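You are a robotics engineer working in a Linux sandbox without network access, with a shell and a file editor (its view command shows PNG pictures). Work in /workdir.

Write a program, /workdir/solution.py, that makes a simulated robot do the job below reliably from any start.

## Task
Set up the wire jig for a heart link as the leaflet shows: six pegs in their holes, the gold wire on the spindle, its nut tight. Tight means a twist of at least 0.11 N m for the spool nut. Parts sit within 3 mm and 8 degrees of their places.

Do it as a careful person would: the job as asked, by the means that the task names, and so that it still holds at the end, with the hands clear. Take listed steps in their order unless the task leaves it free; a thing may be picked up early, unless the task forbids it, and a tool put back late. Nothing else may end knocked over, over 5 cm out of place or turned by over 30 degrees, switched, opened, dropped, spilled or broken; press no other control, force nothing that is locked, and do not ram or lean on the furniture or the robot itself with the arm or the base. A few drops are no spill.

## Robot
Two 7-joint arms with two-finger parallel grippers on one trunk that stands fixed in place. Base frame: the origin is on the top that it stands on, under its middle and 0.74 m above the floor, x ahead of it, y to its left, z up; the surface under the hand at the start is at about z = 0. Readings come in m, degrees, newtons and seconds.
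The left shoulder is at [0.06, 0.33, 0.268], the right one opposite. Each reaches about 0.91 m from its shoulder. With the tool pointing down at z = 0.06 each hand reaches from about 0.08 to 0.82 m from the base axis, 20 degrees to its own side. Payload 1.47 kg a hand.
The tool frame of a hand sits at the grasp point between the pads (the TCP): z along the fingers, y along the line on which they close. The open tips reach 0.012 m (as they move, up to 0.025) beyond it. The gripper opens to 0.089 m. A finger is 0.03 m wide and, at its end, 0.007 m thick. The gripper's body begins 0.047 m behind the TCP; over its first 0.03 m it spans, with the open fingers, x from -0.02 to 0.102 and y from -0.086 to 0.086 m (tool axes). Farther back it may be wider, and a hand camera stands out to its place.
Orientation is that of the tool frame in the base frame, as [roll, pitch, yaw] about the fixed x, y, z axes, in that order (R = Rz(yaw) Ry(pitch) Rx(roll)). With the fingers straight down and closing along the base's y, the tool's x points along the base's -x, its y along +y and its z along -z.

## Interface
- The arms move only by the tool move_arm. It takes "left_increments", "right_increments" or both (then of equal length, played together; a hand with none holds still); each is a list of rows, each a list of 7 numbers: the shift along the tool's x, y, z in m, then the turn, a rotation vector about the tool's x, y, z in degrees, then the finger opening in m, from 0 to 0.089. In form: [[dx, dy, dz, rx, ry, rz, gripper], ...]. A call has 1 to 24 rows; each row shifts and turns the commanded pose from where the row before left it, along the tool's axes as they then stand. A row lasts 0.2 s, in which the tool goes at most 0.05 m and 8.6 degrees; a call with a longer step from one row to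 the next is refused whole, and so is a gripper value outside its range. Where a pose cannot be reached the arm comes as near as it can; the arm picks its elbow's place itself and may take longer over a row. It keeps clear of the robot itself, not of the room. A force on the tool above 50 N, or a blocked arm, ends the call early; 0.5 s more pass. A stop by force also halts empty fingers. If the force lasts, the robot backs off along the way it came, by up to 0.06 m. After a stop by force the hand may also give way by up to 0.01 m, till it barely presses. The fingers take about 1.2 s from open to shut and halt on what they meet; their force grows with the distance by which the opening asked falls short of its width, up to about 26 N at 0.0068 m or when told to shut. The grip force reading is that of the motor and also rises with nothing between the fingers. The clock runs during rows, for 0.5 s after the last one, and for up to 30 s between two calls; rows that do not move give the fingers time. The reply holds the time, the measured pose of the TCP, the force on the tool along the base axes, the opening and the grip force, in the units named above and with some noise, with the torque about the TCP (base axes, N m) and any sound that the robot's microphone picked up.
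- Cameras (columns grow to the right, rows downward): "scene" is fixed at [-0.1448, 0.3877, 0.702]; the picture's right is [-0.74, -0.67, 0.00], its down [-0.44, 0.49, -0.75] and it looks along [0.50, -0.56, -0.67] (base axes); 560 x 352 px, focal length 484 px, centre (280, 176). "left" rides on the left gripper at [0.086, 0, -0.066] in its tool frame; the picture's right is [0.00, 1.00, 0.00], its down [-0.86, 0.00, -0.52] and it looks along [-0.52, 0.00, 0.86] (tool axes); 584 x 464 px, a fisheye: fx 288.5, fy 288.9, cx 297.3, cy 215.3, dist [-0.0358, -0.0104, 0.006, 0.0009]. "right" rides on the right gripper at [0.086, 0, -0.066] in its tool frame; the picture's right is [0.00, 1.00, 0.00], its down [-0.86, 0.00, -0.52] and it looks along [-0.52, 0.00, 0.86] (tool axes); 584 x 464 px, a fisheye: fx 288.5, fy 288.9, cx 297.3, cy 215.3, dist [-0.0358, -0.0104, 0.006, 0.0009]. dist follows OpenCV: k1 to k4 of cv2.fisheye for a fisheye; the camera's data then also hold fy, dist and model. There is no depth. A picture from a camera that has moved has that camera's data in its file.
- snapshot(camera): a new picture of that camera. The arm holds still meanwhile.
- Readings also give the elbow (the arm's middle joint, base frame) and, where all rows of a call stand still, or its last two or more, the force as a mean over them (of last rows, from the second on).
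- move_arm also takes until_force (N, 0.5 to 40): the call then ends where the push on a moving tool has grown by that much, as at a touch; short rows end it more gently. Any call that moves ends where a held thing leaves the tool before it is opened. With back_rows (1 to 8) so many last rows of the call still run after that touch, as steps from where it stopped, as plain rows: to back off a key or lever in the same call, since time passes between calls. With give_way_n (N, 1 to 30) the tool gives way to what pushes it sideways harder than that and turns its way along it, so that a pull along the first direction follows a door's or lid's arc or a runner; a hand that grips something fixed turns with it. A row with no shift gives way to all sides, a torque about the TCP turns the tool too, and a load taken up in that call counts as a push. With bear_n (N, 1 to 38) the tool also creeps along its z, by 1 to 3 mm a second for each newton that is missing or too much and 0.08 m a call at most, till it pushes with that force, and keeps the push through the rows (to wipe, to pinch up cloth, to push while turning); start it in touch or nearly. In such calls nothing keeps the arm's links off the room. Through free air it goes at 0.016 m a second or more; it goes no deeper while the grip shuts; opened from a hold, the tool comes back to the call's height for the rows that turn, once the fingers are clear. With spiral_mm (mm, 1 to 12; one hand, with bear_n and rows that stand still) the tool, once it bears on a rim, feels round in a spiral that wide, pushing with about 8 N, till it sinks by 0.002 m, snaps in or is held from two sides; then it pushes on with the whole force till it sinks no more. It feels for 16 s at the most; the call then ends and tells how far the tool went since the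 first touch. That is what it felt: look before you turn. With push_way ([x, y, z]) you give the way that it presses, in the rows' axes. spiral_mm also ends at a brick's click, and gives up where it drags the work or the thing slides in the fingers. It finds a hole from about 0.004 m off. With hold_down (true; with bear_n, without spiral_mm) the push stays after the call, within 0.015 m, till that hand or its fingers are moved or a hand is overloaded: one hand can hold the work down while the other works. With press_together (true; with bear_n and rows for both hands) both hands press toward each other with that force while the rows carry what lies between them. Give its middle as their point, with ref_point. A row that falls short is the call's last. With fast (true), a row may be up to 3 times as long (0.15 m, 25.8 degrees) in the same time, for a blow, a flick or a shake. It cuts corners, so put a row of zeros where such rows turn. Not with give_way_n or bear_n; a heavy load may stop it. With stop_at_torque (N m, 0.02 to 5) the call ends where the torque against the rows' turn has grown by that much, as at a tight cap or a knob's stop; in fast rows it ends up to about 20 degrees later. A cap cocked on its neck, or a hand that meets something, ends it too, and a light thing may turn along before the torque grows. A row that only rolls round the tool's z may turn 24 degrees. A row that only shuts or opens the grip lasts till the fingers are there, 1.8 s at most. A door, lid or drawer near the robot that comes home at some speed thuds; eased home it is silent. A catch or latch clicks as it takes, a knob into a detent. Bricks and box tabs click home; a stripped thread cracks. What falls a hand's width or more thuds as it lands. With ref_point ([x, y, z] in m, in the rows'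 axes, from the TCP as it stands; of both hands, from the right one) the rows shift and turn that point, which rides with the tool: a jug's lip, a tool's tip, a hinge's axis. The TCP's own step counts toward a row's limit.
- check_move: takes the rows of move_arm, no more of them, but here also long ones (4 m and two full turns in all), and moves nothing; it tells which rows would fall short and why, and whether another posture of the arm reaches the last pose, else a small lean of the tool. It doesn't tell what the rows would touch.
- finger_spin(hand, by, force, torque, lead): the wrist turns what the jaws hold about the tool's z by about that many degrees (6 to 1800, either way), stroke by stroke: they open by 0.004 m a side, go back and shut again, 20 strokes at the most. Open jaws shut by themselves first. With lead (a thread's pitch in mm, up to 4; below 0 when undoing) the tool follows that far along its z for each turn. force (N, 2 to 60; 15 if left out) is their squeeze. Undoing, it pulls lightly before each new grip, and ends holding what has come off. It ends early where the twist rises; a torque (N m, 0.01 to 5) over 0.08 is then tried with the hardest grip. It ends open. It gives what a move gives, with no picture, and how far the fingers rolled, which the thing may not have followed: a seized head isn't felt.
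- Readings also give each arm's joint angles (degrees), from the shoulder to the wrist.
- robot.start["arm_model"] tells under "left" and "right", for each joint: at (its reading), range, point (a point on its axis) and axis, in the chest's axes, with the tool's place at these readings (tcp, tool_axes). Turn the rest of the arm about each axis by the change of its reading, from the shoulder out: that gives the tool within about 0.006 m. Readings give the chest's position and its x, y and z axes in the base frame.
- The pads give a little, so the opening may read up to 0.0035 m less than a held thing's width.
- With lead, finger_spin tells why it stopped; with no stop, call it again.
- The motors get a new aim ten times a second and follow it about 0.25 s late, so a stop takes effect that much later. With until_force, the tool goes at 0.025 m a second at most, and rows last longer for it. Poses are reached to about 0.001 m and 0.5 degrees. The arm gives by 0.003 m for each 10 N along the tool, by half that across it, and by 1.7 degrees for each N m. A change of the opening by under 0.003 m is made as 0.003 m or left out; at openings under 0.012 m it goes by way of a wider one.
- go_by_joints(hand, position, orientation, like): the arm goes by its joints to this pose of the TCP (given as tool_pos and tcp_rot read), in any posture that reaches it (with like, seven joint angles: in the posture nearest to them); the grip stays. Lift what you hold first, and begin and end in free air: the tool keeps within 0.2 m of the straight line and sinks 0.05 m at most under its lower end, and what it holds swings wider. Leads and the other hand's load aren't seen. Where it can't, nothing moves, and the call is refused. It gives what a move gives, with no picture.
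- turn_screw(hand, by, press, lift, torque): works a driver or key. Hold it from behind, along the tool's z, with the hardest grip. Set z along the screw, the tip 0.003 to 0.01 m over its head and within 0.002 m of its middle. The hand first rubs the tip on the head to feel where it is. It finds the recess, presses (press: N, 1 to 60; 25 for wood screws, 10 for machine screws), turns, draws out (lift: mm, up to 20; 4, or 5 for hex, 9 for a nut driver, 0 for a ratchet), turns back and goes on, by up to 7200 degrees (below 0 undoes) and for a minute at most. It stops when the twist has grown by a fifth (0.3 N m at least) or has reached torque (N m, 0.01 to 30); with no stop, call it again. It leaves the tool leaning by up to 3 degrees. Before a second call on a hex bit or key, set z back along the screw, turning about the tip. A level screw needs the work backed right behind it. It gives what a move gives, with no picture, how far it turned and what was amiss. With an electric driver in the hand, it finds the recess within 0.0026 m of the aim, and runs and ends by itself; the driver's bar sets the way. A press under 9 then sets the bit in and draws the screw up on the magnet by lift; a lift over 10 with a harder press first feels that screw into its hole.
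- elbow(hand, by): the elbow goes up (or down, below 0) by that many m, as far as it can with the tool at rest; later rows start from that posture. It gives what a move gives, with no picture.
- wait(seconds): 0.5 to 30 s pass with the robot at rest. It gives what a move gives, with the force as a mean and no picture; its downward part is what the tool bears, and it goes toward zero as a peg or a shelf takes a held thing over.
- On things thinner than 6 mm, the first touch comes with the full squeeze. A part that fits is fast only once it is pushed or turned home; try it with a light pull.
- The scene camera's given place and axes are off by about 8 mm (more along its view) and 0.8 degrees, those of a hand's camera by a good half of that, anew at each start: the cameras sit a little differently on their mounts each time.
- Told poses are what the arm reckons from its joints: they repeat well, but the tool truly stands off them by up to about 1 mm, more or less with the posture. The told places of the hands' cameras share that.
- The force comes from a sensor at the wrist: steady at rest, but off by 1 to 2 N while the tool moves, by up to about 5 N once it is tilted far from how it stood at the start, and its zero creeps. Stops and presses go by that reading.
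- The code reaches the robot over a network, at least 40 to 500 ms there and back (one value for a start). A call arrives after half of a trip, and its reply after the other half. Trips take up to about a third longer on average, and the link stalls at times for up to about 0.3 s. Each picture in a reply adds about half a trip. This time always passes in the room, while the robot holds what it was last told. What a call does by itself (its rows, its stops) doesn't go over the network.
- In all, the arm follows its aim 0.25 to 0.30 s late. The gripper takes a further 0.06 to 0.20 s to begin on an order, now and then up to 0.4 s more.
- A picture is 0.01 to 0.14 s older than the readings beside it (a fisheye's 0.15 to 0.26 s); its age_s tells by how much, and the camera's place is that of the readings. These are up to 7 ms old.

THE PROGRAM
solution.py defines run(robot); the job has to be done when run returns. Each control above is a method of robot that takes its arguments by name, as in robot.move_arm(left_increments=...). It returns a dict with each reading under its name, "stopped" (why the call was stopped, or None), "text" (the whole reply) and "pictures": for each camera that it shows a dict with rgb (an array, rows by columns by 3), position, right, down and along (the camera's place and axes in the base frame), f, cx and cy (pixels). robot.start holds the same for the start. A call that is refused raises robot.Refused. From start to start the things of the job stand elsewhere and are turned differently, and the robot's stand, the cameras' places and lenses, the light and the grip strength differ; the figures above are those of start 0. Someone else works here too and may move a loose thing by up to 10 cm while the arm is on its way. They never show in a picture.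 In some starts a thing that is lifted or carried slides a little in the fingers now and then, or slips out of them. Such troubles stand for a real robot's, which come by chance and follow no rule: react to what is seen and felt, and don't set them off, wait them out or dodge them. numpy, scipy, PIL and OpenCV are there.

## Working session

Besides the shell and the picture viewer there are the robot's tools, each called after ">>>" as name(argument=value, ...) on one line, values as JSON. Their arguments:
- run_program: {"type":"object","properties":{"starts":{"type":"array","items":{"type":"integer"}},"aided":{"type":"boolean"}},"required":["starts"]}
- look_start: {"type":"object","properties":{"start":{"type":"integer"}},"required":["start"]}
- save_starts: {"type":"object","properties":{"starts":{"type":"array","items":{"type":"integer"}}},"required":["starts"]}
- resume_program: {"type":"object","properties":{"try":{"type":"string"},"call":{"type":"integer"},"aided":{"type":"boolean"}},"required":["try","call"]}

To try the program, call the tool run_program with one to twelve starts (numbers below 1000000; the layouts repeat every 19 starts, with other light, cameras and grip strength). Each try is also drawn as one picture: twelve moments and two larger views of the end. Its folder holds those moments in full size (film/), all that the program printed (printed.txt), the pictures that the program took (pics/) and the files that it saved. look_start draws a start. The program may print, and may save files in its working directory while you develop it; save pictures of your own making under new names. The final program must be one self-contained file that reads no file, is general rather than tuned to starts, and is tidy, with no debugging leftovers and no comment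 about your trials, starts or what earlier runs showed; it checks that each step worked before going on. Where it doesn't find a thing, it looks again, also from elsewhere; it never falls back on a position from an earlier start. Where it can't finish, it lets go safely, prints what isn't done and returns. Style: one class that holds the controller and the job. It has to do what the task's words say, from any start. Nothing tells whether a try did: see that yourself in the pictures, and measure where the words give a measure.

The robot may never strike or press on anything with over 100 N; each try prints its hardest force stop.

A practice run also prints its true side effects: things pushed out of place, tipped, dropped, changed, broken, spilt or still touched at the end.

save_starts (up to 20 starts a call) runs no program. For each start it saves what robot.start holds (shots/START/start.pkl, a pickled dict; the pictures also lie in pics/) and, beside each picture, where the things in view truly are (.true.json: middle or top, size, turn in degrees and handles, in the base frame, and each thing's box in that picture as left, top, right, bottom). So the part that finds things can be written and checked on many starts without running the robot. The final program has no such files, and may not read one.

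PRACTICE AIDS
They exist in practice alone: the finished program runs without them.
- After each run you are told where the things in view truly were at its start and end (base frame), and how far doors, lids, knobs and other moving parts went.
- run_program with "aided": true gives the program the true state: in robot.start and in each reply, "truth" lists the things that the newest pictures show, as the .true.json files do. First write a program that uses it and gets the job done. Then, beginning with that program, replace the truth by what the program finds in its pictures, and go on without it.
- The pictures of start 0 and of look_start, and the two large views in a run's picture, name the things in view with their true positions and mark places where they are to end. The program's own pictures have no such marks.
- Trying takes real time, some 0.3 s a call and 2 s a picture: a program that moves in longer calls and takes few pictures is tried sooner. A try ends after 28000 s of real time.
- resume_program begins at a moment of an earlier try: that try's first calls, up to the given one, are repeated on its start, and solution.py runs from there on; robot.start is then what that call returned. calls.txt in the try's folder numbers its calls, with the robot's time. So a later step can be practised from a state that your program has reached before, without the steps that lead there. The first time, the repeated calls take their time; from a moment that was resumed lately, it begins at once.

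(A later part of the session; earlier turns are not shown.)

>>> run_program(starts=[304,305,306,307,308,309,310,311,312,313,314,315])

```text
start 304: the program ran to its end; ended at 948 s after 539 calls; force stops 0; side effects: none; picture: runs/041_start304/film.png
truly, at the start (base frame, m): large peg middle [0.235, 0.001, 0.022], turned -156.0 degrees; large peg middle [0.417, -0.067, 0.022], turned -140.0 degrees; slim peg middle [0.32, 0.115, 0.03], turned -90.0 degrees; slim peg middle [0.24, 0.17, 0.03], turned -90.0 degrees; medium peg middle [0.364, 0.159, 0.025], turned 45.0 degrees; medium peg middle [0.357, 0.104, 0.025], turned -18.0 degrees; jig spool middle [0.331, -0.279, 0.029], turned -52.0 degrees; spool nut middle [0.152, -0.336, 0.017], turned 31.0 degrees; leaflet middle [0.569, -0.152, 0.133], turned -91.0 degrees; wire jig middle [0.285, -0.13, 0.049], turned -90.0 degrees; work board middle [0.3, -0.13, 0.011], turned -90.0 degrees
truly, at the end (base frame, m): large peg middle [0.298, -0.112, 0.04], turned 98.0 degrees; large peg middle [0.298, -0.085, 0.04], turned 40.0 degrees; slim peg middle [0.27, -0.084, 0.046], turned -17.0 degrees; slim peg middle [0.27, -0.112, 0.046], turned 90.0 degrees; medium peg middle [0.242, -0.098, 0.043], turned 149.0 degrees; medium peg middle [0.326, -0.099, 0.043], turned -110.0 degrees; jig spool middle [0.283, -0.193, 0.057], turned -69.0 degrees; spool nut middle [0.283, -0.192, 0.085], turned 18.0 degrees; wire jig middle [0.284, -0.13, 0.049], turned -91.0 degrees; work board middle [0.3, -0.13, 0.011], turned -90.0 degrees; leaflet middle [0.569, -0.152, 0.133], turned -91.0 degrees
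- the spool nut isn't seen in its place.
The jig is set up and its nut is tight.
time 947.7 views 83 cpu 114

start 305: the program ran to its end; ended at 1095 s after 504 calls; force stops 0; side effects: none; picture: runs/041_start305/film.png
truly, at the start (base frame, m): large peg middle [0.468, -0.138, 0.022], turned 140.0 degrees; large peg middle [0.449, 0.016, 0.022], turned -1.0 degrees; slim peg middle [0.37, 0.165, 0.03], turned -90.0 degrees; slim peg middle [0.29, 0.22, 0.03], turned -90.0 degrees; medium peg middle [0.431, 0.151, 0.025], turned 58.0 degrees; medium peg middle [0.399, 0.272, 0.025], turned -158.0 degrees; jig spool middle [0.462, -0.046, 0.029], turned -26.0 degrees; spool nut middle [0.256, -0.313, 0.017], turned -135.0 degrees; wire jig middle [0.335, -0.08, 0.049], turned -90.0 degrees; leaflet middle [0.614, -0.067, 0.133], turned -90.0 degrees; work board middle [0.35, -0.08, 0.011], turned -90.0 degrees
truly, at the end (base frame, m): large peg middle [0.349, -0.034, 0.04], turned -55.0 degrees; large peg middle [0.349, -0.062, 0.04], turned -91.0 degrees; slim peg middle [0.321, -0.062, 0.046], turned 29.0 degrees; slim peg middle [0.321, -0.034, 0.046], turned 0.0 degrees; medium peg middle [0.293, -0.048, 0.043], turned 164.0 degrees; medium peg middle [0.377, -0.048, 0.043], turned 127.0 degrees; jig spool middle [0.335, -0.143, 0.057], turned -71.0 degrees; spool nut middle [0.335, -0.142, 0.085], turned -130.0 degrees; wire jig middle [0.335, -0.08, 0.049], turned -90.0 degrees; work board middle [0.35, -0.08, 0.011], turned -90.0 degrees
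- the spool isn't where it was seen.
The jig is set up and its nut is tight.
time 1094.7 views 89 cpu 128

start 306: the program ran to its end; ended at 915 s after 436 calls; force stops 0; side effects: none; picture: runs/041_start306/film.png
truly, at the start (base frame, m): large peg middle [0.437, -0.097, 0.022], turned 118.0 degrees; large peg middle [0.408, 0.036, 0.022], turned 179.0 degrees; slim peg middle [0.37, 0.115, 0.03], turned -90.0 degrees; slim peg middle [0.29, 0.17, 0.03], turned -90.0 degrees; medium peg middle [0.446, 0.195, 0.025], turned -12.0 degrees; medium peg middle [0.41, 0.133, 0.025], turned 138.0 degrees; jig spool middle [0.462, -0.326, 0.029], turned 160.0 degrees; spool nut middle [0.234, -0.416, 0.017], turned -171.0 degrees; wire jig middle [0.335, -0.13, 0.049], turned -90.0 degrees; work board middle [0.35, -0.13, 0.011], turned -90.0 degrees; leaflet middle [0.613, -0.134, 0.133], turned -90.0 degrees
truly, at the end (base frame, m): large peg middle [0.349, -0.084, 0.04], turned 118.0 degrees; large peg middle [0.349, -0.112, 0.04], turned 73.0 degrees; slim peg middle [0.321, -0.112, 0.046], turned 56.0 degrees; slim peg middle [0.321, -0.084, 0.046], turned -30.0 degrees; medium peg middle [0.293, -0.098, 0.043], turned 93.0 degrees; medium peg middle [0.377, -0.098, 0.043], turned 63.0 degrees; jig spool middle [0.335, -0.192, 0.057], turned 144.0 degrees; spool nut middle [0.335, -0.192, 0.085], turned -165.0 degrees; wire jig middle [0.335, -0.13, 0.049], turned -90.0 degrees; work board middle [0.35, -0.13, 0.011], turned -90.0 degrees; leaflet middle [0.613, -0.134, 0.133], turned -90.0 degrees
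The jig is set up and its nut is tight.
time 914.6 views 77 cpu 110

start 307: the program ran to its end; ended at 893 s after 485 calls; force stops 0; side effects: none; picture: runs/041_start307/film.png
truly, at the start (base frame, m): large peg middle [0.393, 0.166, 0.022], turned 82.0 degrees; large peg middle [0.395, 0.088, 0.022], turned 102.0 degrees; slim peg middle [0.32, 0.215, 0.03], turned -90.0 degrees; slim peg middle [0.24, 0.27, 0.03], turned -90.0 degrees; medium peg middle [0.271, 0.23, 0.025], turned 124.0 degrees; medium peg middle [0.367, 0.288, 0.025], turned -80.0 degrees; jig spool middle [0.371, -0.209, 0.029], turned -80.0 degrees; spool nut middle [0.23, -0.287, 0.017], turned -117.0 degrees; leaflet middle [0.569, -0.044, 0.133], turned -90.0 degrees; wire jig middle [0.285, -0.03, 0.049], turned -90.0 degrees; work board middle [0.3, -0.03, 0.011], turned -90.0 degrees
truly, at the end (base frame, m): large peg middle [0.298, -0.013, 0.04], turned -8.0 degrees; large peg middle [0.299, 0.015, 0.04], turned 116.0 degrees; slim peg middle [0.27, -0.013, 0.046], turned 40.0 degrees; slim peg middle [0.271, 0.015, 0.046], turned 0.0 degrees; medium peg middle [0.242, 0.002, 0.043], turned -85.0 degrees; medium peg middle [0.326, 0.001, 0.043], turned -155.0 degrees; jig spool middle [0.284, -0.093, 0.057], turned -81.0 degrees; spool nut middle [0.283, -0.093, 0.085], turned -168.0 degrees
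- the spool isn't where it was seen.
The jig is set up and its nut is tight.
time 893.0 views 89 cpu 123

start 308: the program ran to its end; ended at 833 s after 413 calls; force stops 0; side effects: none; picture: runs/041_start308/film.png
truly, at the start (base frame, m): large peg middle [0.291, 0.275, 0.022], turned -143.0 degrees; large peg middle [0.269, 0.219, 0.022], turned 125.0 degrees; slim peg middle [0.32, 0.315, 0.03], turned -90.0 degrees; slim peg middle [0.24, 0.37, 0.03], turned -90.0 degrees; medium peg middle [0.395, 0.394, 0.025], turned -136.0 degrees; medium peg middle [0.373, 0.348, 0.025], turned 104.0 degrees; jig spool middle [0.408, 0.159, 0.029], turned 104.0 degrees; spool nut middle [0.153, -0.143, 0.017], turned 23.0 degrees; leaflet middle [0.566, -0.014, 0.133], turned -90.0 degrees; wire jig middle [0.285, 0.07, 0.049], turned -90.0 degrees; work board middle [0.3, 0.07, 0.011], turned -90.0 degrees
truly, at the end (base frame, m): large peg middle [0.299, 0.116, 0.04], turned -128.0 degrees; large peg middle [0.299, 0.088, 0.04], turned 96.0 degrees; slim peg middle [0.271, 0.088, 0.046], turned 60.0 degrees; slim peg middle [0.271, 0.116, 0.046], turned -30.0 degrees; medium peg middle [0.327, 0.102, 0.043], turned 149.0 degrees; medium peg middle [0.243, 0.102, 0.043], turned -151.0 degrees; jig spool middle [0.285, 0.007, 0.057], turned -76.0 degrees; spool nut middle [0.285, 0.008, 0.085], turned -66.0 degrees; teal t-shirt middle [0.137, -0.72, 0.022], its own corners (two of the hem, then the upper outer ends) [[0.086, -0.743, 0.003], [0.141, -0.714, 0.002], [0.169, -0.782, 0.001], [0.093, -0.605, 0.002]], the middle of its top edge [0.182, -0.685, 0.002], 22% lying open; work board middle [0.3, 0.07, 0.011], turned -90.0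 degrees; wire jig middle [0.285, 0.07, 0.049], turned -90.0 degrees
The jig is set up and its nut is tight.
time 832.7 views 74 cpu 98

start 309: the program ran to its end; ended at 958 s after 476 calls; force stops 0; side effects: none; picture: runs/041_start309/film.png
truly, at the start (base frame, m): large peg middle [0.397, 0.059, 0.022], turned -51.0 degrees; large peg middle [0.449, -0.069, 0.022], turned -33.0 degrees; slim peg middle [0.37, 0.165, 0.03], turned -90.0 degrees; slim peg middle [0.29, 0.22, 0.03], turned -90.0 degrees; medium peg middle [0.313, 0.164, 0.025], turned -11.0 degrees; medium peg middle [0.427, 0.148, 0.025], turned 124.0 degrees; jig spool middle [0.463, -0.18, 0.029], turned 103.0 degrees; spool nut middle [0.192, -0.325, 0.012], turned -59.0 degrees; wire jig middle [0.335, -0.08, 0.049], turned -90.0 degrees; work board middle [0.35, -0.08, 0.011], turned -90.0 degrees; leaflet middle [0.615, -0.101, 0.133], turned -90.0 degrees
truly, at the end (base frame, m): large peg middle [0.349, -0.062, 0.04], turned -126.0 degrees; large peg middle [0.349, -0.034, 0.04], turned 149.0 degrees; slim peg middle [0.321, -0.034, 0.046], turned -15.0 degrees; slim peg middle [0.32, -0.062, 0.046], turned 75.0 degrees; medium peg middle [0.293, -0.048, 0.043], turned 93.0 degrees; medium peg middle [0.377, -0.048, 0.043], turned 49.0 degrees; jig spool middle [0.334, -0.142, 0.057], turned 88.0 degrees; spool nut middle [0.334, -0.142, 0.085], turned 33.0 degrees; wire jig middle [0.335, -0.08, 0.049], turned -90.0 degrees; work board middle [0.35, -0.08, 0.011], turned -90.0 degrees
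The jig is set up and its nut is tight.
time 957.7 views 80 cpu 111

start 310: the program ran to its end; ended at 873 s after 414 calls; force stops 0; side effects: none; picture: runs/041_start310/film.png
truly, at the start (base frame, m): large peg middle [0.417, 0.186, 0.022], turned -88.0 degrees; large peg middle [0.328, 0.186, 0.022], turned -152.0 degrees; slim peg middle [0.37, 0.265, 0.03], turned -90.0 degrees; slim peg middle [0.29, 0.32, 0.03], turned -90.0 degrees; medium peg middle [0.325, 0.257, 0.025], turned -104.0 degrees; medium peg middle [0.395, 0.395, 0.025], turned -25.0 degrees; jig spool middle [0.364, -0.125, 0.029], turned 124.0 degrees; spool nut middle [0.286, -0.234, 0.017], turned 60.0 degrees; wire jig middle [0.335, 0.02, 0.049], turned -90.0 degrees; work board middle [0.35, 0.02, 0.011], turned -90.0 degrees; leaflet middle [0.615, 0.013, 0.133], turned -89.0 degrees
truly, at the end (base frame, m): large peg middle [0.348, 0.038, 0.04], turned 107.0 degrees; large peg middle [0.348, 0.065, 0.04], turned 43.0 degrees; slim peg middle [0.32, 0.065, 0.046], turned -15.0 degrees; slim peg middle [0.32, 0.037, 0.046], turned 90.0 degrees; medium peg middle [0.292, 0.051, 0.043], turned 11.0 degrees; medium peg middle [0.376, 0.051, 0.043], turned -56.0 degrees; jig spool middle [0.334, -0.042, 0.057], turned 108.0 degrees; spool nut middle [0.334, -0.042, 0.085], turned 47.0 degrees; teal t-shirt middle [0.187, -0.77, 0.022], its own corners (two of the hem, then the upper outer ends) [[0.137, -0.793, 0.003], [0.191, -0.764, 0.002], [0.22, -0.832, 0.001], [0.143, -0.655, 0.002]], the middle of its top edge [0.232, -0.735, 0.002], 22% lying open
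The jig is set up and its nut is tight.
time 872.5 views 75 cpu 105

start 311: the program ran to its end; ended at 937 s after 475 calls; force stops 0; side effects: none; picture: runs/041_start311/film.png
truly, at the start (base frame, m): large peg middle [0.392, 0.151, 0.022], turned -90.0 degrees; large peg middle [0.273, 0.24, 0.02], turned 91.0 degrees; slim peg middle [0.32, 0.265, 0.03], turned -90.0 degrees; slim peg middle [0.24, 0.32, 0.03], turned -90.0 degrees; medium peg middle [0.373, 0.368, 0.025], turned 70.0 degrees; medium peg middle [0.273, 0.353, 0.025], turned 123.0 degrees; jig spool middle [0.287, -0.15, 0.029], turned 71.0 degrees; spool nut middle [0.166, -0.234, 0.017], turned 120.0 degrees; leaflet middle [0.57, 0.02, 0.133], turned -90.0 degrees; wire jig middle [0.285, 0.02, 0.049], turned -90.0 degrees; work board middle [0.3, 0.02, 0.011], turned -90.0 degrees
truly, at the end (base frame, m): large peg middle [0.299, 0.038, 0.04], turned -166.0 degrees; large peg middle [0.299, 0.066, 0.04], turned 96.0 degrees; slim peg middle [0.271, 0.066, 0.046], turned -75.0 degrees; slim peg middle [0.271, 0.038, 0.046], turned 90.0 degrees; medium peg middle [0.327, 0.052, 0.043], turned -5.0 degrees; medium peg middle [0.243, 0.052, 0.043], turned -103.0 degrees; jig spool middle [0.285, -0.041, 0.057], turned 56.0 degrees; spool nut middle [0.285, -0.042, 0.085], turned 95.0 degrees; teal t-shirt middle [0.137, -0.77, 0.022], its own corners (two of the hem, then the upper outer ends) [[0.087, -0.793, 0.003], [0.141, -0.764, 0.002], [0.17, -0.832, 0.001], [0.093, -0.655, 0.002]], the middle of its top edge [0.182, -0.735, 0.002], 22% lying open
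The jig is set up and its nut is tight.
time 936.6 views 81 cpu 114

start 312: the program ran to its end; ended at 1750 s after 776 calls; force stops 0; side effects: none; picture: runs/041_start312/film.png
truly, at the start (base frame, m): large peg middle [0.327, 0.014, 0.02], turned -180.0 degrees; large peg middle [0.248, 0.015, 0.022], turned -177.0 degrees; slim peg middle [0.32, 0.115, 0.03], turned -90.0 degrees; slim peg middle [0.24, 0.17, 0.03], turned -90.0 degrees; medium peg middle [0.399, 0.207, 0.025], turned 123.0 degrees; medium peg middle [0.303, 0.253, 0.025], turned -67.0 degrees; jig spool middle [0.401, -0.211, 0.029], turned 75.0 degrees; spool nut middle [0.193, -0.32, 0.017], turned -109.0 degrees; leaflet middle [0.565, -0.163, 0.133], turned -90.0 degrees; wire jig middle [0.285, -0.13, 0.049], turned -90.0 degrees; work board middle [0.3, -0.13, 0.011], turned -90.0 degrees
truly, at the end (base frame, m): large peg middle [0.299, -0.084, 0.04], turned 45.0 degrees; large peg middle [0.299, -0.113, 0.04], turned 78.0 degrees; slim peg middle [0.271, -0.084, 0.046], turned -47.0 degrees; slim peg middle [0.27, -0.113, 0.046], turned 80.0 degrees; medium peg middle [0.327, -0.098, 0.043], turned 9.0 degrees; medium peg middle [0.243, -0.098, 0.043], turned -170.0 degrees; jig spool middle [0.285, -0.192, 0.057], turned 59.0 degrees; spool nut middle [0.284, -0.192, 0.085], turned -143.0 degrees; wire jig middle [0.285, -0.13, 0.049], turned -90.0 degrees; leaflet middle [0.565, -0.163, 0.133], turned -90.0 degrees; work board middle [0.3, -0.13, 0.011], turned -90.0 degrees
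- left the tool
- left the tool
- the medium peg isn't where it was seen.
The jig is set up and its nut is tight.
time 1750.0 views 128 cpu 196

start 313: the program did not end by itself; ended at 157 s after 93 calls; force stops 0; side effects: none; picture: runs/041_start313/film.png
truly, at the start (base frame, m): large peg middle [0.416, 0.25, 0.022], turned 104.0 degrees; large peg middle [0.464, 0.284, 0.022], turned 98.0 degrees; slim peg middle [0.37, 0.315, 0.03], turned -90.0 degrees; slim peg middle [0.29, 0.37, 0.03], turned -90.0 degrees; medium peg middle [0.395, 0.341, 0.025], turned 127.0 degrees; medium peg middle [0.316, 0.381, 0.025], turned 111.0 degrees; jig spool middle [0.377, -0.104, 0.029], turned 152.0 degrees; spool nut middle [0.23, -0.188, 0.017], turned 48.0 degrees; leaflet middle [0.62, 0.07, 0.133], turned -90.0 degrees; wire jig middle [0.335, 0.07, 0.049], turned -90.0 degrees; work board middle [0.35, 0.07, 0.011], turned -90.0 degrees
truly, at the end (base frame, m): large peg middle [0.416, 0.25, 0.022], turned 104.0 degrees; large peg middle [0.464, 0.284, 0.022], turned 98.0 degrees; slim peg middle [0.37, 0.315, 0.03], turned -90.0 degrees; slim peg middle [0.29, 0.37, 0.03], turned -90.0 degrees; medium peg middle [0.395, 0.341, 0.025], turned 127.0 degrees; medium peg middle [0.316, 0.381, 0.025], turned 111.0 degrees; jig spool middle [0.377, -0.104, 0.029], turned 152.0 degrees; spool nut middle [0.23, -0.188, 0.017], turned 48.0 degrees; teal t-shirt middle [0.187, -0.72, 0.022], its own corners (two of the hem, then the upper outer ends) [[0.136, -0.743, 0.003], [0.191, -0.714, 0.002], [0.219, -0.782, 0.001], [0.143, -0.605, 0.002]], the middle of its top edge [0.232, -0.685, 0.002], 22% lying open; wire jig middle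 [0.335, 0.07, 0.049], turned -90.0 degrees; work board middle [0.35, 0.07, 0.011], turned -90.0 degrees

start 314: the program ran to its end; ended at 884 s after 452 calls; force stops 0; side effects: none; picture: runs/041_start314/film.png
truly, at the start (base frame, m): large peg middle [0.265, 0.219, 0.022], turned 57.0 degrees; large peg middle [0.309, 0.203, 0.022], turned 6.0 degrees; slim peg middle [0.32, 0.315, 0.03], turned -90.0 degrees; slim peg middle [0.24, 0.37, 0.03], turned -90.0 degrees; medium peg middle [0.289, 0.424, 0.025], turned 150.0 degrees; medium peg middle [0.417, 0.354, 0.025], turned 34.0 degrees; jig spool middle [0.268, -0.115, 0.029], turned 177.0 degrees; spool nut middle [0.214, -0.219, 0.017], turned 65.0 degrees; leaflet middle [0.57, 0.07, 0.133], turned -90.0 degrees; wire jig middle [0.285, 0.07, 0.049], turned -90.0 degrees; work board middle [0.3, 0.07, 0.011], turned -90.0 degrees
truly, at the end (base frame, m): large peg middle [0.299, 0.088, 0.04], turned 42.0 degrees; large peg middle [0.299, 0.116, 0.04], turned 22.0 degrees; slim peg middle [0.271, 0.088, 0.046], turned 60.0 degrees; slim peg middle [0.271, 0.116, 0.046], turned 105.0 degrees; medium peg middle [0.327, 0.102, 0.043], turned 78.0 degrees; medium peg middle [0.243, 0.102, 0.043], turned 136.0 degrees; jig spool middle [0.285, 0.009, 0.057], turned 162.0 degrees; spool nut middle [0.285, 0.008, 0.085], turned 47.0 degrees; teal t-shirt middle [0.137, -0.72, 0.022], its own corners (two of the hem, then the upper outer ends) [[0.087, -0.743, 0.003], [0.141, -0.714, 0.002], [0.17, -0.782, 0.001], [0.093, -0.605, 0.002]], the middle of its top edge [0.182, -0.685, 0.002], 22% lying open; work board middle [0.3, 0.07, 0.011], turned -90.0 degrees;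 wire jig middle [0.285, 0.07, 0.049], turned -90.0 degrees
The jig is set up and its nut is tight.
time 884.0 views 77 cpu 108

start 315: the program ran to its end; ended at 1226 s after 628 calls; force stops 0; side effects: none; picture: runs/041_start315/film.png
truly, at the start (base frame, m): large peg middle [0.456, -0.163, 0.022], turned -117.0 degrees; large peg middle [0.338, 0.104, 0.02], turned 88.0 degrees; slim peg middle [0.37, 0.165, 0.03], turned -90.0 degrees; slim peg middle [0.29, 0.22, 0.03], turned -90.0 degrees; medium peg middle [0.322, 0.242, 0.025], turned -89.0 degrees; medium peg middle [0.375, 0.3, 0.025], turned -112.0 degrees; jig spool middle [0.284, -0.238, 0.029], turned 170.0 degrees; spool nut middle [0.221, -0.29, 0.017], turned -116.0 degrees; leaflet middle [0.62, -0.08, 0.133], turned -90.0 degrees; wire jig middle [0.335, -0.08, 0.049], turned -90.0 degrees; work board middle [0.35, -0.08, 0.011], turned -90.0 degrees
truly, at the end (base frame, m): large peg middle [0.349, -0.062, 0.04], turned -87.0 degrees; large peg middle [0.349, -0.034, 0.04], turned -45.0 degrees; slim peg middle [0.321, -0.062, 0.046], turned 61.0 degrees; slim peg middle [0.326, -0.05, 0.041], turned 17.0 degrees; medium peg middle [0.322, 0.242, 0.025], turned -89.0 degrees; medium peg middle [0.375, 0.3, 0.025], turned -112.0 degrees; jig spool middle [0.284, -0.238, 0.029], turned 170.0 degrees; spool nut middle [0.221, -0.29, 0.017], turned -116.0 degrees; wire jig middle [0.335, -0.08, 0.049], turned -90.0 degrees; work board middle [0.35, -0.08, 0.011], turned -90.0 degrees; leaflet middle [0.62, -0.08, 0.133], turned -90.0 degrees
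- left the tool
- the slim peg isn't seen in its place.
- the slim peg was hemmed in.
- the slim peg was hemmed in.
GAVE UP
time 1225.5 views 111 cpu 285
```

```bash
cd /workdir; ls -la runs/041_start313; cat runs/041_start313/printed.txt; tail -5 runs/041_start313/calls.txt; cat runs/041_start313/log.txt | cut -c1-200; free -g; nproc; echo; grep -n -A80 "STEP 3" runs/041_start315/log.txt | cut -c1-220
```

```text
total 1504
drwxr-xr-x   4 agent agent    4096 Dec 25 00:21 .
drwxr-xr-x 123 agent agent    4096 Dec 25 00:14 ..
-rw-r--r--   1 agent agent    1733 Jan  1  1970 calls.txt
drwxr-xr-x   2 agent agent    4096 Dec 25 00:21 film
-rw-r--r--   1 agent agent 1428015 Jan  1  1970 film.png
-rw-r--r--   1 agent agent     376 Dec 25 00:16 log.txt
drwxr-xr-x   2 agent agent    4096 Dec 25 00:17 pics
-rw-r--r--   1 agent agent       0 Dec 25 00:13 printed.txt
-rw-r--r--   1 agent agent   85572 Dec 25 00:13 solution.py
89 153.2 s snapshot
90 154.2 s move_arm
91 156.0 s move_arm
92 157.1 s wait
93 157.2 s snapshot
[35s v5] mount left [-1.5  1.9  1.6 -1.6 -6.9  3.8] jig [336.8  99.5  38.4  -0.2]
[54s v6]    flipped right [-63.2 -24.  114.2 112.1  25.1  59.9 -50. ]
[68s v7]    flipped right [ -97.3  -32.5  138.7   97.2   38.4   81.1 -151.3]
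[95s v11] mount right [  0.9  -1.    1.5 -13.3  -0.7   1.2] jig [333.3 101.9  38.    0.3]
[126s v15]   shows 0  False [-0.2  0.4 -1. ] t 2 cr 1.04
               total        used        free      shared  buff/cache   available
Mem:               3           0           3           0           0           3
Swap:              0           0           0
2

45:[431s v44] STEP 3 slim peg
46-[439s v45]   plan slim peg [290.  219.9  35. ] t0  -> seat left rho 84 lean 20 gap 24   cpu 1.8
47-[454s v46]   plan slim peg [289.7 220.   35. ] t0  -> seat left rho 84 lean 20 gap 24   cpu 1.6
48-[471s v47]   close left slim peg [289.5 220.   35. ] t0  gap 7.9 local [-1.3 -0.3 28.6]
49-[476s v47]    stop left [325.5 214.  121.9] [-0.3, -0.5, 0.2] stopped in row 1 (left hand): the held thing left the tool; the comman | 
50-[476s v47] SETBACK the left arm fell short: stopped in row 1 (left hand): the held thing left the tool; the commanded pose is now the measured one do/do/seat/bring/travel/go
51-[622s v63] survey 16 views cpu 64 done [0, 1, 2] jig [334.9 -48.4  36.5   0.1] 
52-      spool [ 284.5 -238.    28.5] t0 
53-      spool nut [ 221.2 -290.8   16.5] t0 
54-      medium peg [322.4 242.   30. ] t0 
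55-      medium peg [375.1 300.1  30. ] t0 
56-      slim peg [347.3 215.3  13. ] t90 
57:[622s v63] STEP 3 slim peg
58-[661s v64]   plan slim peg [346.3 214.5  13. ] t90  -> pass left rho 35 lean 0 gap 13   cpu 0.1
59-[669s v65]   plan slim peg [346.4 214.8  13. ] t90  -> pass left rho 35 lean 0 gap 13   cpu 0.1
60-[682s v66]   close left slim peg [346.5 214.7  13. ] t90  gap 7.9 local [-17.6  -0.   22.8]
61-[714s v68]   close right slim peg [369.7   5.  240.6] t90  gap 7.9 local [ 0.8  0.  29.9]
62-[737s v69]   in_hand d [-0.7  0.   4.2] ang 19.6 cr 1.01 foot 94.9 
63-[744s v70]   in_hand d [-0.1  0.  -0. ] ang 19.6 cr 1.23 foot 43.2 
64-[751s v70]    stop right [318.4 -22.7  81.1] [-0.7, -0.4, 0.0] stopped in row 7 (right hand): the force on the tool changed by as muc | 
65-[755s v71]   shows 3  False [-0.1  0.2 -0.1] t 0 cr 0.54
66-[755s v71] SETBACK the slim peg isn't seen in its place do/do
67-[830s v81] survey 10 views cpu 24 done [0, 1, 2] jig [335.  -48.2  36.3   0.1] 
68-      spool [ 284.4 -238.    28.5] t0 
69-      spool nut [ 221.1 -290.5   16.4] t0 
70-      medium peg [374.9 300.1  30. ] t0 
71-      medium peg [321.7 242.5  30. ] t0 
72-      slim peg [328.1 -55.8  41. ] t90 
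73:[830s v81] STEP 3 slim peg
74-[856s v82]   plan slim peg [327.9 -55.   41. ] t90  NONE 0
75-[856s v82]   make_room slim peg [327.9 -55.   41. ] t90
76-[877s v82]    stop left [313.2 -50.   80.7] [-0.1, -0.4, 0.7] stopped in row 3 (left hand): the force on the tool changed by as much | 
77-[878s v82]    stop left [313.3 -50.5  80.8] [0.0, -0.3, 0.9] stopped in row 2 (left hand): the force on the tool changed by as much | 
78-[886s v82]   made [array([317.5, -22.6, 109.7]), array([ 330.2, -439.3,  249.9])]
79-[886s v82] SETBACK the slim peg was hemmed in do/do/fetch/pick_up
80-[960s v92] survey 10 views cpu 23 done [0, 1, 2] jig [335.2 -48.3  36.2   0. ] 
81-      spool [ 284.5 -238.    28.5] t0 
82-      spool nut [ 221.  -290.3   16.4] t0 
83-      medium peg [374.9 299.8  30. ] t0 
84-      medium peg [321.7 241.9  30. ] t0 
85-      slim peg [327.4 -55.   41. ] t90 
86:[960s v92] STEP 3 slim peg
87-[985s v93]   plan slim peg [327.2 -55.   41. ] t90  NONE 0
88-[985s v93]   make_room slim peg [327.2 -55.   41. ] t90
89-[1006s v93]    stop left [314.4 -50.8  81.6] [0.1, -0.2, 0.4] stopped in row 3 (left hand): the force on the tool changed by as much | 
90-[1007s v93]    stop left [314.7 -50.9  81.5] [0.1, -0.2, 1.0] stopped in row 3 (left hand): the force on the tool changed by as much | 
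91-[1014s v93]   made [array([318.8, -22.6, 110.5]), array([ 330.2, -440.3,  250.2])]
92-[1014s v93] SETBACK the slim peg was hemmed in do/do/fetch/pick_up
93-[1163s v109] survey 16 views cpu 62 done [0, 1, 2] jig [335.1 -48.5  36.1   0.1] 
94-      spool [ 284.6 -238.1   28.4] t0 
95-      spool nut [ 221.  -290.7   16.5] t0 
96-      medium peg [374.6 299.6  30. ] t0 
97-      medium peg [321.9 241.8  30. ] t0 
98-      slim peg [327.5 -55.1  41. ] t90 
99:[1163s v109] STEP 3 slim peg
100-[1197s v110]   plan slim peg [327.5 -55.4  41. ] t90  NONE 0
101-[1197s v110]   make_room slim peg [327.5 -55.4  41. ] t90
102-[1217s v110]    stop left [323.7 -58.4  89.3] [0.3, 0.0, 1.2] stopped in row 3 (left hand): the force on the tool changed by as much | 
103-[1218s v110]    stop left [323.8 -58.5  89.3] [0.2, 0.1, 0.9] stopped in row 3 (left hand): the force on the tool changed by as much | 
104-[1226s v110]   made [array([318.1, -29.8, 117.8]), array([ 330.3, -440.2,  249.7])]
105-[1226s v110] SETBACK the slim peg was hemmed in do/do/fetch/pick_up
```

View /workdir/a.png

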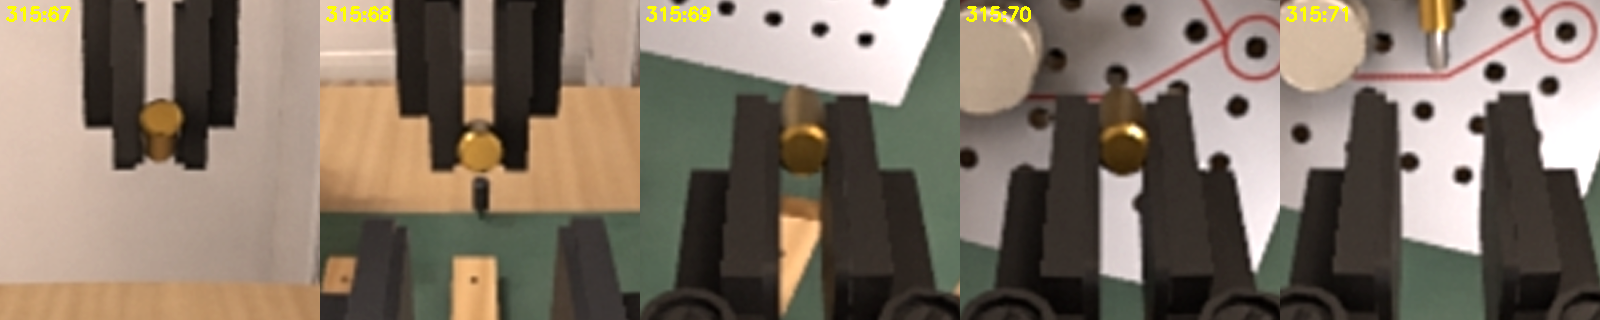

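```bash
cd /workdir && sed -n 298,560p src/p0.py
```

```text
def band(value, low, high, soft):
    return np.clip(np.minimum(value - low, high - value) / soft + 0.5, 0, 1)


def mounted(view, mount):
    return dict(view, eye=view["tool"] + view["tool_axes"] @ mount[:3],
                axes=view["tool_axes"] @ Rotation.from_rotvec(mount[3:6]).as_matrix())


def open_field(view):
    """The part of the picture that neither the gripper nor the lens's rim covers."""
    mask = np.zeros(view["rgb"].shape[:2], np.uint8)
    cv2.circle(mask, (int(view["cx"]), int(view["cy"])), 280, 255, -1)
    for box in gripper_boxes(view["gap"])[:7]:
        points = np.array(list(itertools.product(*np.linspace(*box, 3).T)))
        pixels = project(view, view["tool"] + points @ view["tool_axes"].T)
        cv2.fillConvexPoly(mask, cv2.convexHull(pixels.astype(np.int32)), 0)
    return mask


def prepared(picture, tool, tool_axes, gap, mount, mat_tint):
    """A picture with its camera's pose and a layer for each material. Colours are judged against the green mat."""
    view = mounted(dict(picture, tool=tool, tool_axes=tool_axes, gap=gap, floor=None), mount)
    view["colour"] = cv2.GaussianBlur(picture["rgb"].astype(np.float32), (0, 0), 0.6)
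    view["red"], view["open"] = view["colour"][..., 0].copy(), open_field(view)
    red, green, blue = np.log(cv2.GaussianBlur(view["colour"], (0, 0), 0.6) + 6).transpose(2, 0, 1)
    tint = np.dstack([red - green, blue - (red + green) / 2, (red + green + blue) / 3])
    mat = tint[(tint[..., 0] < -0.11) & (abs(tint[..., 1] + 0.05) < 0.15) & (view["open"] > 0)]
    view["mat_tint"] = np.median(mat, axis=0) if len(mat) > 3000 else mat_tint
    red, blue, light = (tint - view["mat_tint"]).astype(np.float32).transpose(2, 0, 1)
    layers = dict(
        green=band(red, -0.1, 0.1, 0.04) * band(blue, -0.2, 0.15, 0.05),
        wood=band(red, 0.28, 9, 0.04) * band(blue, -0.65, -0.12, 0.05),
        white=band(red + blue / 4, 0.15, 0.27, 0.04) * band(blue, -0.2, 0.15, 0.08) * band(light, 0, 9, 0.3),
        pink=band(red + blue / 4, 0.265, 0.4, 0.04) * band(blue, -0.16, 0.15, 0.06) * band(light, 0.1, 9, 0.3),
        black=band(red, 0.09, 0.32, 0.08) * band(blue, -0.2, 0.25, 0.1) * band(light, -9, 0.25, 0.3),
        brass=np.maximum(band(blue, -9, -0.6, 0.2), 0.7 * band(view["colour"][..., 1], 245, 999, 10)))
    return dict(view, **{name: np.uint8(255 * layer + 0.5) for name, layer in layers.items()})


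def in_sight(view, points):
    """Whether the view shows these points, with neither the gripper nor the furniture in the way."""
    shown = seen(view, "open", points)
    if view["floor"] is None:
        return shown
    along = points + np.multiply.outer((0.001, 0.004, 0.009, 0.016, 0.025, 0.036), unit(view["eye"] - points))
    return shown * (height_at(view["floor"], along) < along[..., 2] + 0.001).all(0)


def consensus(views, layer, points):
    """A layer at these points, averaged over the views with most weight on the nearest."""
    weights = [in_sight(view, points) / apart(points, view["eye"]) ** 4 for view in views]
    return sum(w * seen(view, layer, points) for view, w in zip(views, weights)) / (sum(weights) + 5)


# ---------------------------------------------------------------- the jig

def spots(view, points):
    """How much each of these points of the plate looks like a hole: dark, in a bright ring."""
    around = np.min([seen(view, "red", points + 0.005 * turn(UP, a)[0]) for a in range(0, 360, 60)], axis=0)
    return np.clip((around - seen(view, "red", points)) / (around + 10) * 2.5 - 0.25, 0, 1)


def hole_pixels(view, pose):
    """The middles of the holes near where this pose puts them, and which of them are clearly seen."""
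    steps = np.arange(-18, 19) / 3000
    offsets = lattice(steps, steps, 0.0).reshape(-1, 3)
    radius = np.linalg.norm(offsets, axis=1)
    middles = placed(pose, HOLES)
    for window in (0.006, 0.006, 0.004, 0.004):
        patch = seen(view, "red", middles[:, None] + offsets)
        ring = patch[:, (radius > 0.0042) & (radius < 0.006)]
        level = np.median(ring, axis=1) + 1
        dark = np.clip((0.9 - patch / level[:, None]) / 0.4, 0, 1) * (radius < window)
        middles = middles + dark @ offsets / (dark.sum(1, keepdims=True) + 1e-6)
    width = 2 * np.sqrt(dark.sum(1) / np.pi) / 3000
    clean = (abs(width - 0.0053) < 0.0012) & (ring.std(1) < 0.15 * level) & (seen(view, "open", middles) > 0.9)
    return project(view, middles), clean


def fit_jig(view, pose):
    """The pose (x, y, z, yaw) moved onto the holes in the view, and the number of holes that agree."""
    for _ in range(2):
        pixels, clean = hole_pixels(view, pose)
        if clean.sum() < 6:
            return pose, 0
        fit = least_squares(lambda x: (project(view, placed(x, HOLES)) - pixels)[clean].ravel(), pose,
                            loss="cauchy", f_scale=0.5, x_scale=[1e-3, 1e-3, 1e-3, 1])
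        pose = fit.x
    return pose, int((np.hypot(*fit.fun.reshape(-1, 2).T) < 0.8).sum())


def jig_merit(view, pose):
    """The evidence for a pose from the plate's rim and from the holes."""
    ends = np.roll(PLATE_CORNERS, -1, 0)
    rim, across = np.linspace(PLATE_CORNERS, ends, 14)[1:-1], np.cross(unit(ends - PLATE_CORNERS), UP) * 0.004
    inner, outer, holes = placed(pose, rim - across), placed(pose, rim + across), placed(pose, HOLES)
    a, b = seen(view, "colour", inner), seen(view, "colour", outer)
    contrast = np.clip(4 * np.abs(a - b).max(-1) / (a.mean(-1) + 10), 0, 1)
    return (((contrast - 0.5) * seen(view, "open", inner) * seen(view, "open", outer)).sum()
            + ((spots(view, holes) - 0.3) * seen(view, "open", holes)).sum())


def spot_jig(view):
    """The jig's pose, searched for in the whole view, or None."""
    step, size = 0.002, 260
    points = lattice(*(view["eye"][:2, None] + step * (np.arange(size) - size / 2)), PLATE)
    holes = cv2.dilate((spots(view, points) * seen(view, "open", points)).astype(np.float32), np.ones((2, 2)))
    holes, best = cv2.GaussianBlur(holes, (0, 0), 0.6), (0,)
    for yaw in range(0, 90, 2):
        votes = holes
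        for way in turn(UP, yaw).T[:2, :2] * PITCH / step:
            votes = sum(cv2.warpAffine(votes, np.array([[1, 0, k * way[1]], [0, 1, k * way[0]]]), (size, size))
                        for k in range(-3, 4))
        best = max(best, (votes.max(), yaw, np.unravel_index(votes.argmax(), votes.shape)))
    if best[0] < 8:
        return None
    rough, _ = fit_jig(view, np.r_[points[best[2]] - (step / 2, step / 2, 0), best[1]])
    options = [np.r_[placed(rough, (i * PITCH, j * PITCH, 0)), rough[3] + quarter]
               for i in range(-5, 6) for j in range(-5, 6) for quarter in (0, 90, -180, -90)]
    pose, count = fit_jig(view, max(options, key=lambda option: jig_merit(view, option)))
    return pose if count >= 12 and jig_merit(view, pose) > 15 and abs(pose[2] - PLATE) < 0.035 else None


def calibrated(views, mount):
    """The camera's place on its hand from views of the jig's holes, or None where these don't agree."""
    sightings = [(view, spot_jig(view)) for view in views]
    sightings = [(view, pose, *hole_pixels(view, pose)) for view, pose in sightings if pose is not None]
    if len(sightings) < 4:
        return None

    def errors(x):
        holes = placed((x[6], x[7], PLATE, x[8]), HOLES)
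        return np.concatenate([(project(mounted(view, x), holes) - pixels)[clean].ravel()
                               for view, _, pixels, clean in sightings])

    fit = least_squares(errors, np.r_[mount, sightings[0][1][[0, 1, 3]]], loss="soft_l1", f_scale=0.3,
                        x_scale=[1e-3] * 3 + [1e-2] * 3 + [1e-3, 1e-3, 1])
    return fit.x[:6] if np.percentile(abs(fit.fun), 95) < 1.8 else None


# ---------------------------------------------------------------- the map of heights, in cells of a millimetre

def cells(points):
    return ((points[..., :2] - MAP_CORNER) * 1000)[..., ::-1]


def height_at(ground, points):
    return sample(ground, cells(points), cv2.INTER_NEAREST)


def build_up(ground, points, height):
    mask = np.zeros(MAP_SHAPE, np.uint8)
    cv2.fillConvexPoly(mask, cv2.convexHull(np.round(cells(points)).astype(np.int32)), 1)
    np.maximum(ground, np.float32(height), out=ground, where=mask > 0)


def patches(mask, points):
    """The rectangles round the connected patches of a mask over these points, the largest first."""
    contours, _ = cv2.findContours(mask.astype(np.uint8), cv2.RETR_EXTERNAL, cv2.CHAIN_APPROX_SIMPLE)
    return [cv2.boxPoints(cv2.minAreaRect(points[c[:, 0, 1], c[:, 0, 0], :2].astype(np.float32)))
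            for c in sorted(contours, key=cv2.contourArea, reverse=True)]


def furniture(views, jig):
    """The map of what stays, and the board's far edge. The leaflet leans back from where the bare table ends."""
    ground, views = np.zeros(MAP_SHAPE, np.float32), [dict(view, floor=None) for view in views]
    xs, ys = (corner + np.arange(size) / 1000 for corner, size in zip(MAP_CORNER, MAP_SHAPE))
    points = lattice(xs[::2], ys[::2], MAT)
    green = (consensus(views, "green", points) > 0.5).astype(np.uint8)
    board = patches(cv2.dilate(cv2.erode(green, np.ones((7, 7))), np.ones((9, 9))), points)
    if not board:
        raise RuntimeError("the work board isn't seen")
    build_up(ground, board[0], MAT)
    on_board = cv2.erode(ground[::2, ::2], np.ones((11, 11))) > 0
    off_jig = (abs((points - jig[:3]) @ turn(UP, jig[3]) - PLATE_CORNERS.mean(0))[..., :2] > (0.075, 0.11)).any(-1)
    wood = consensus(views, "wood", points + UP * (RACK - MAT)) * on_board * off_jig > 0.5
    wood = cv2.morphologyEx(wood.astype(np.uint8), cv2.MORPH_OPEN, np.ones((3, 3)))
    wood = cv2.morphologyEx(wood, cv2.MORPH_CLOSE, np.ones((9, 9)))
    for box in patches(cv2.morphologyEx(wood, cv2.MORPH_OPEN, np.ones((7, 7))), points):
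        if apart(box[0], box[2]) > 0.08:
            build_up(ground, box, RACK)
    edge = board[0][:, 0].max()
    bare = (consensus(views, "wood", lattice(edge + np.arange(14, 44) / 1000, ys, 0.0)) > 0.5).cumprod(0).sum(0)
    bare = minimum_filter(median_filter(bare, 101), 31)
    slope = (xs[:, None] - edge - (bare + 10) / 1000) / np.tan(np.radians(25))
    np.maximum(ground, np.clip(slope, 0, 0.275) * (bare < 30), out=ground)
    circle = np.array([turn(UP, a)[0] for a in range(0, 360, 15)])
    for middle in SHOULDER.values():
        build_up(ground, middle + 0.065 * circle, 0.015)
        build_up(ground, middle + 0.05 * circle, 0.4)
    build_up(ground, 0.06 * circle, 0.4)
    return ground, edge


def widened(ground, millimetres):
    size = 2 * millimetres + 1
    return cv2.dilate(ground, cv2.getStructuringElement(cv2.MORPH_ELLIPSE, (size, size)))


def clearance(ground, position, axes, *gaps):
    """The least height of the gripper above the ground."""
    points = position + np.vstack([gripper_skin(round(gap, 3)) for gap in gaps]) @ axes.T
    return (points[:, 2] - height_at(ground, points)).min()


def crowding(grounds, position, axes, *gaps):
    """A cost for little room round the gripper; grounds are the same map, widened more and more."""
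    for ground, cost in zip(grounds, (np.inf, 5, 2, 0.7)):
        if clearance(ground, position, axes, *gaps) < 0.0008:
            return cost
    return 0.0


def margins(ground):
    return [widened(ground, millimetres) for millimetres in (1, 2, 4, 7)]


def scant_margins(ground):
    """Margins that let the gripper come as close as the map may be wrong; its sense of touch has to tell the rest."""
    return [cv2.erode(ground, np.ones((5, 5))), ground, widened(ground, 1), widened(ground, 2)]


def grip_tiers(part, ground):
    """Sets of grips with the maps that they have to clear: proper ones, makeshift ones, and those that may just fit."""
    grounds = margins(ground)
    yield grips(part), grounds
    yield makeshift_grips(part, grounds[0]), grounds
    grounds = scant_margins(ground)
    yield makeshift_grips(part, grounds[0]), grounds


def drags(part, ground):
    """Ways to lay the shut fingertips on a part's top and draw it into the open: cost, position, axes, shift."""
    kind, centre, axis = part
    hull, along = rims(part).reshape(-1, 3), kind.half * axis * (1, 1, 0)
    crest, grounds = hull[hull[:, 2] > hull[:, 2].max() - 0.001].mean(0), scant_margins(ground)
    room = cv2.distanceTransform((ground < centre[2]).astype(np.uint8), cv2.DIST_L2, 3) / 1000

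    def freedom(shift):
        path = np.linspace(0.1, 1, 10)[:, None, None] * shift + np.linspace(centre - along, centre + along, 5)
        clear = height_at(room, path).min(1)
        return (np.minimum(clear, 0.03) * np.cumprod(clear > 0.7 * kind.radius - 0.002)).mean()

    shifts = sorted((0.03 * turn(UP, bearing)[0] for bearing in range(0, 360, 20)), key=freedom)[-3:]
    for shift, yaw, k, x, y in itertools.product(shifts, range(0, 360, 30), (-0.7, 0, 0.7), (-1, 0, 1), (-1, 0, 1)):
        axes = pointing_down(yaw)
        offset = axes @ (0.012 * x, 0.005 * y, 0)
        position = crest + k * along + offset + tip_reach(SHUT) * UP
        cost = abs(k) + abs(x) + abs(y) + 20000 * offset @ shift - 400 * freedom(shift)
        for share in (0, 0.5, 1):
            if cost < np.inf:
                cost += crowding(grounds, position + share * shift, axes, SHUT) / 3
        yield cost, position, axes, shift
```

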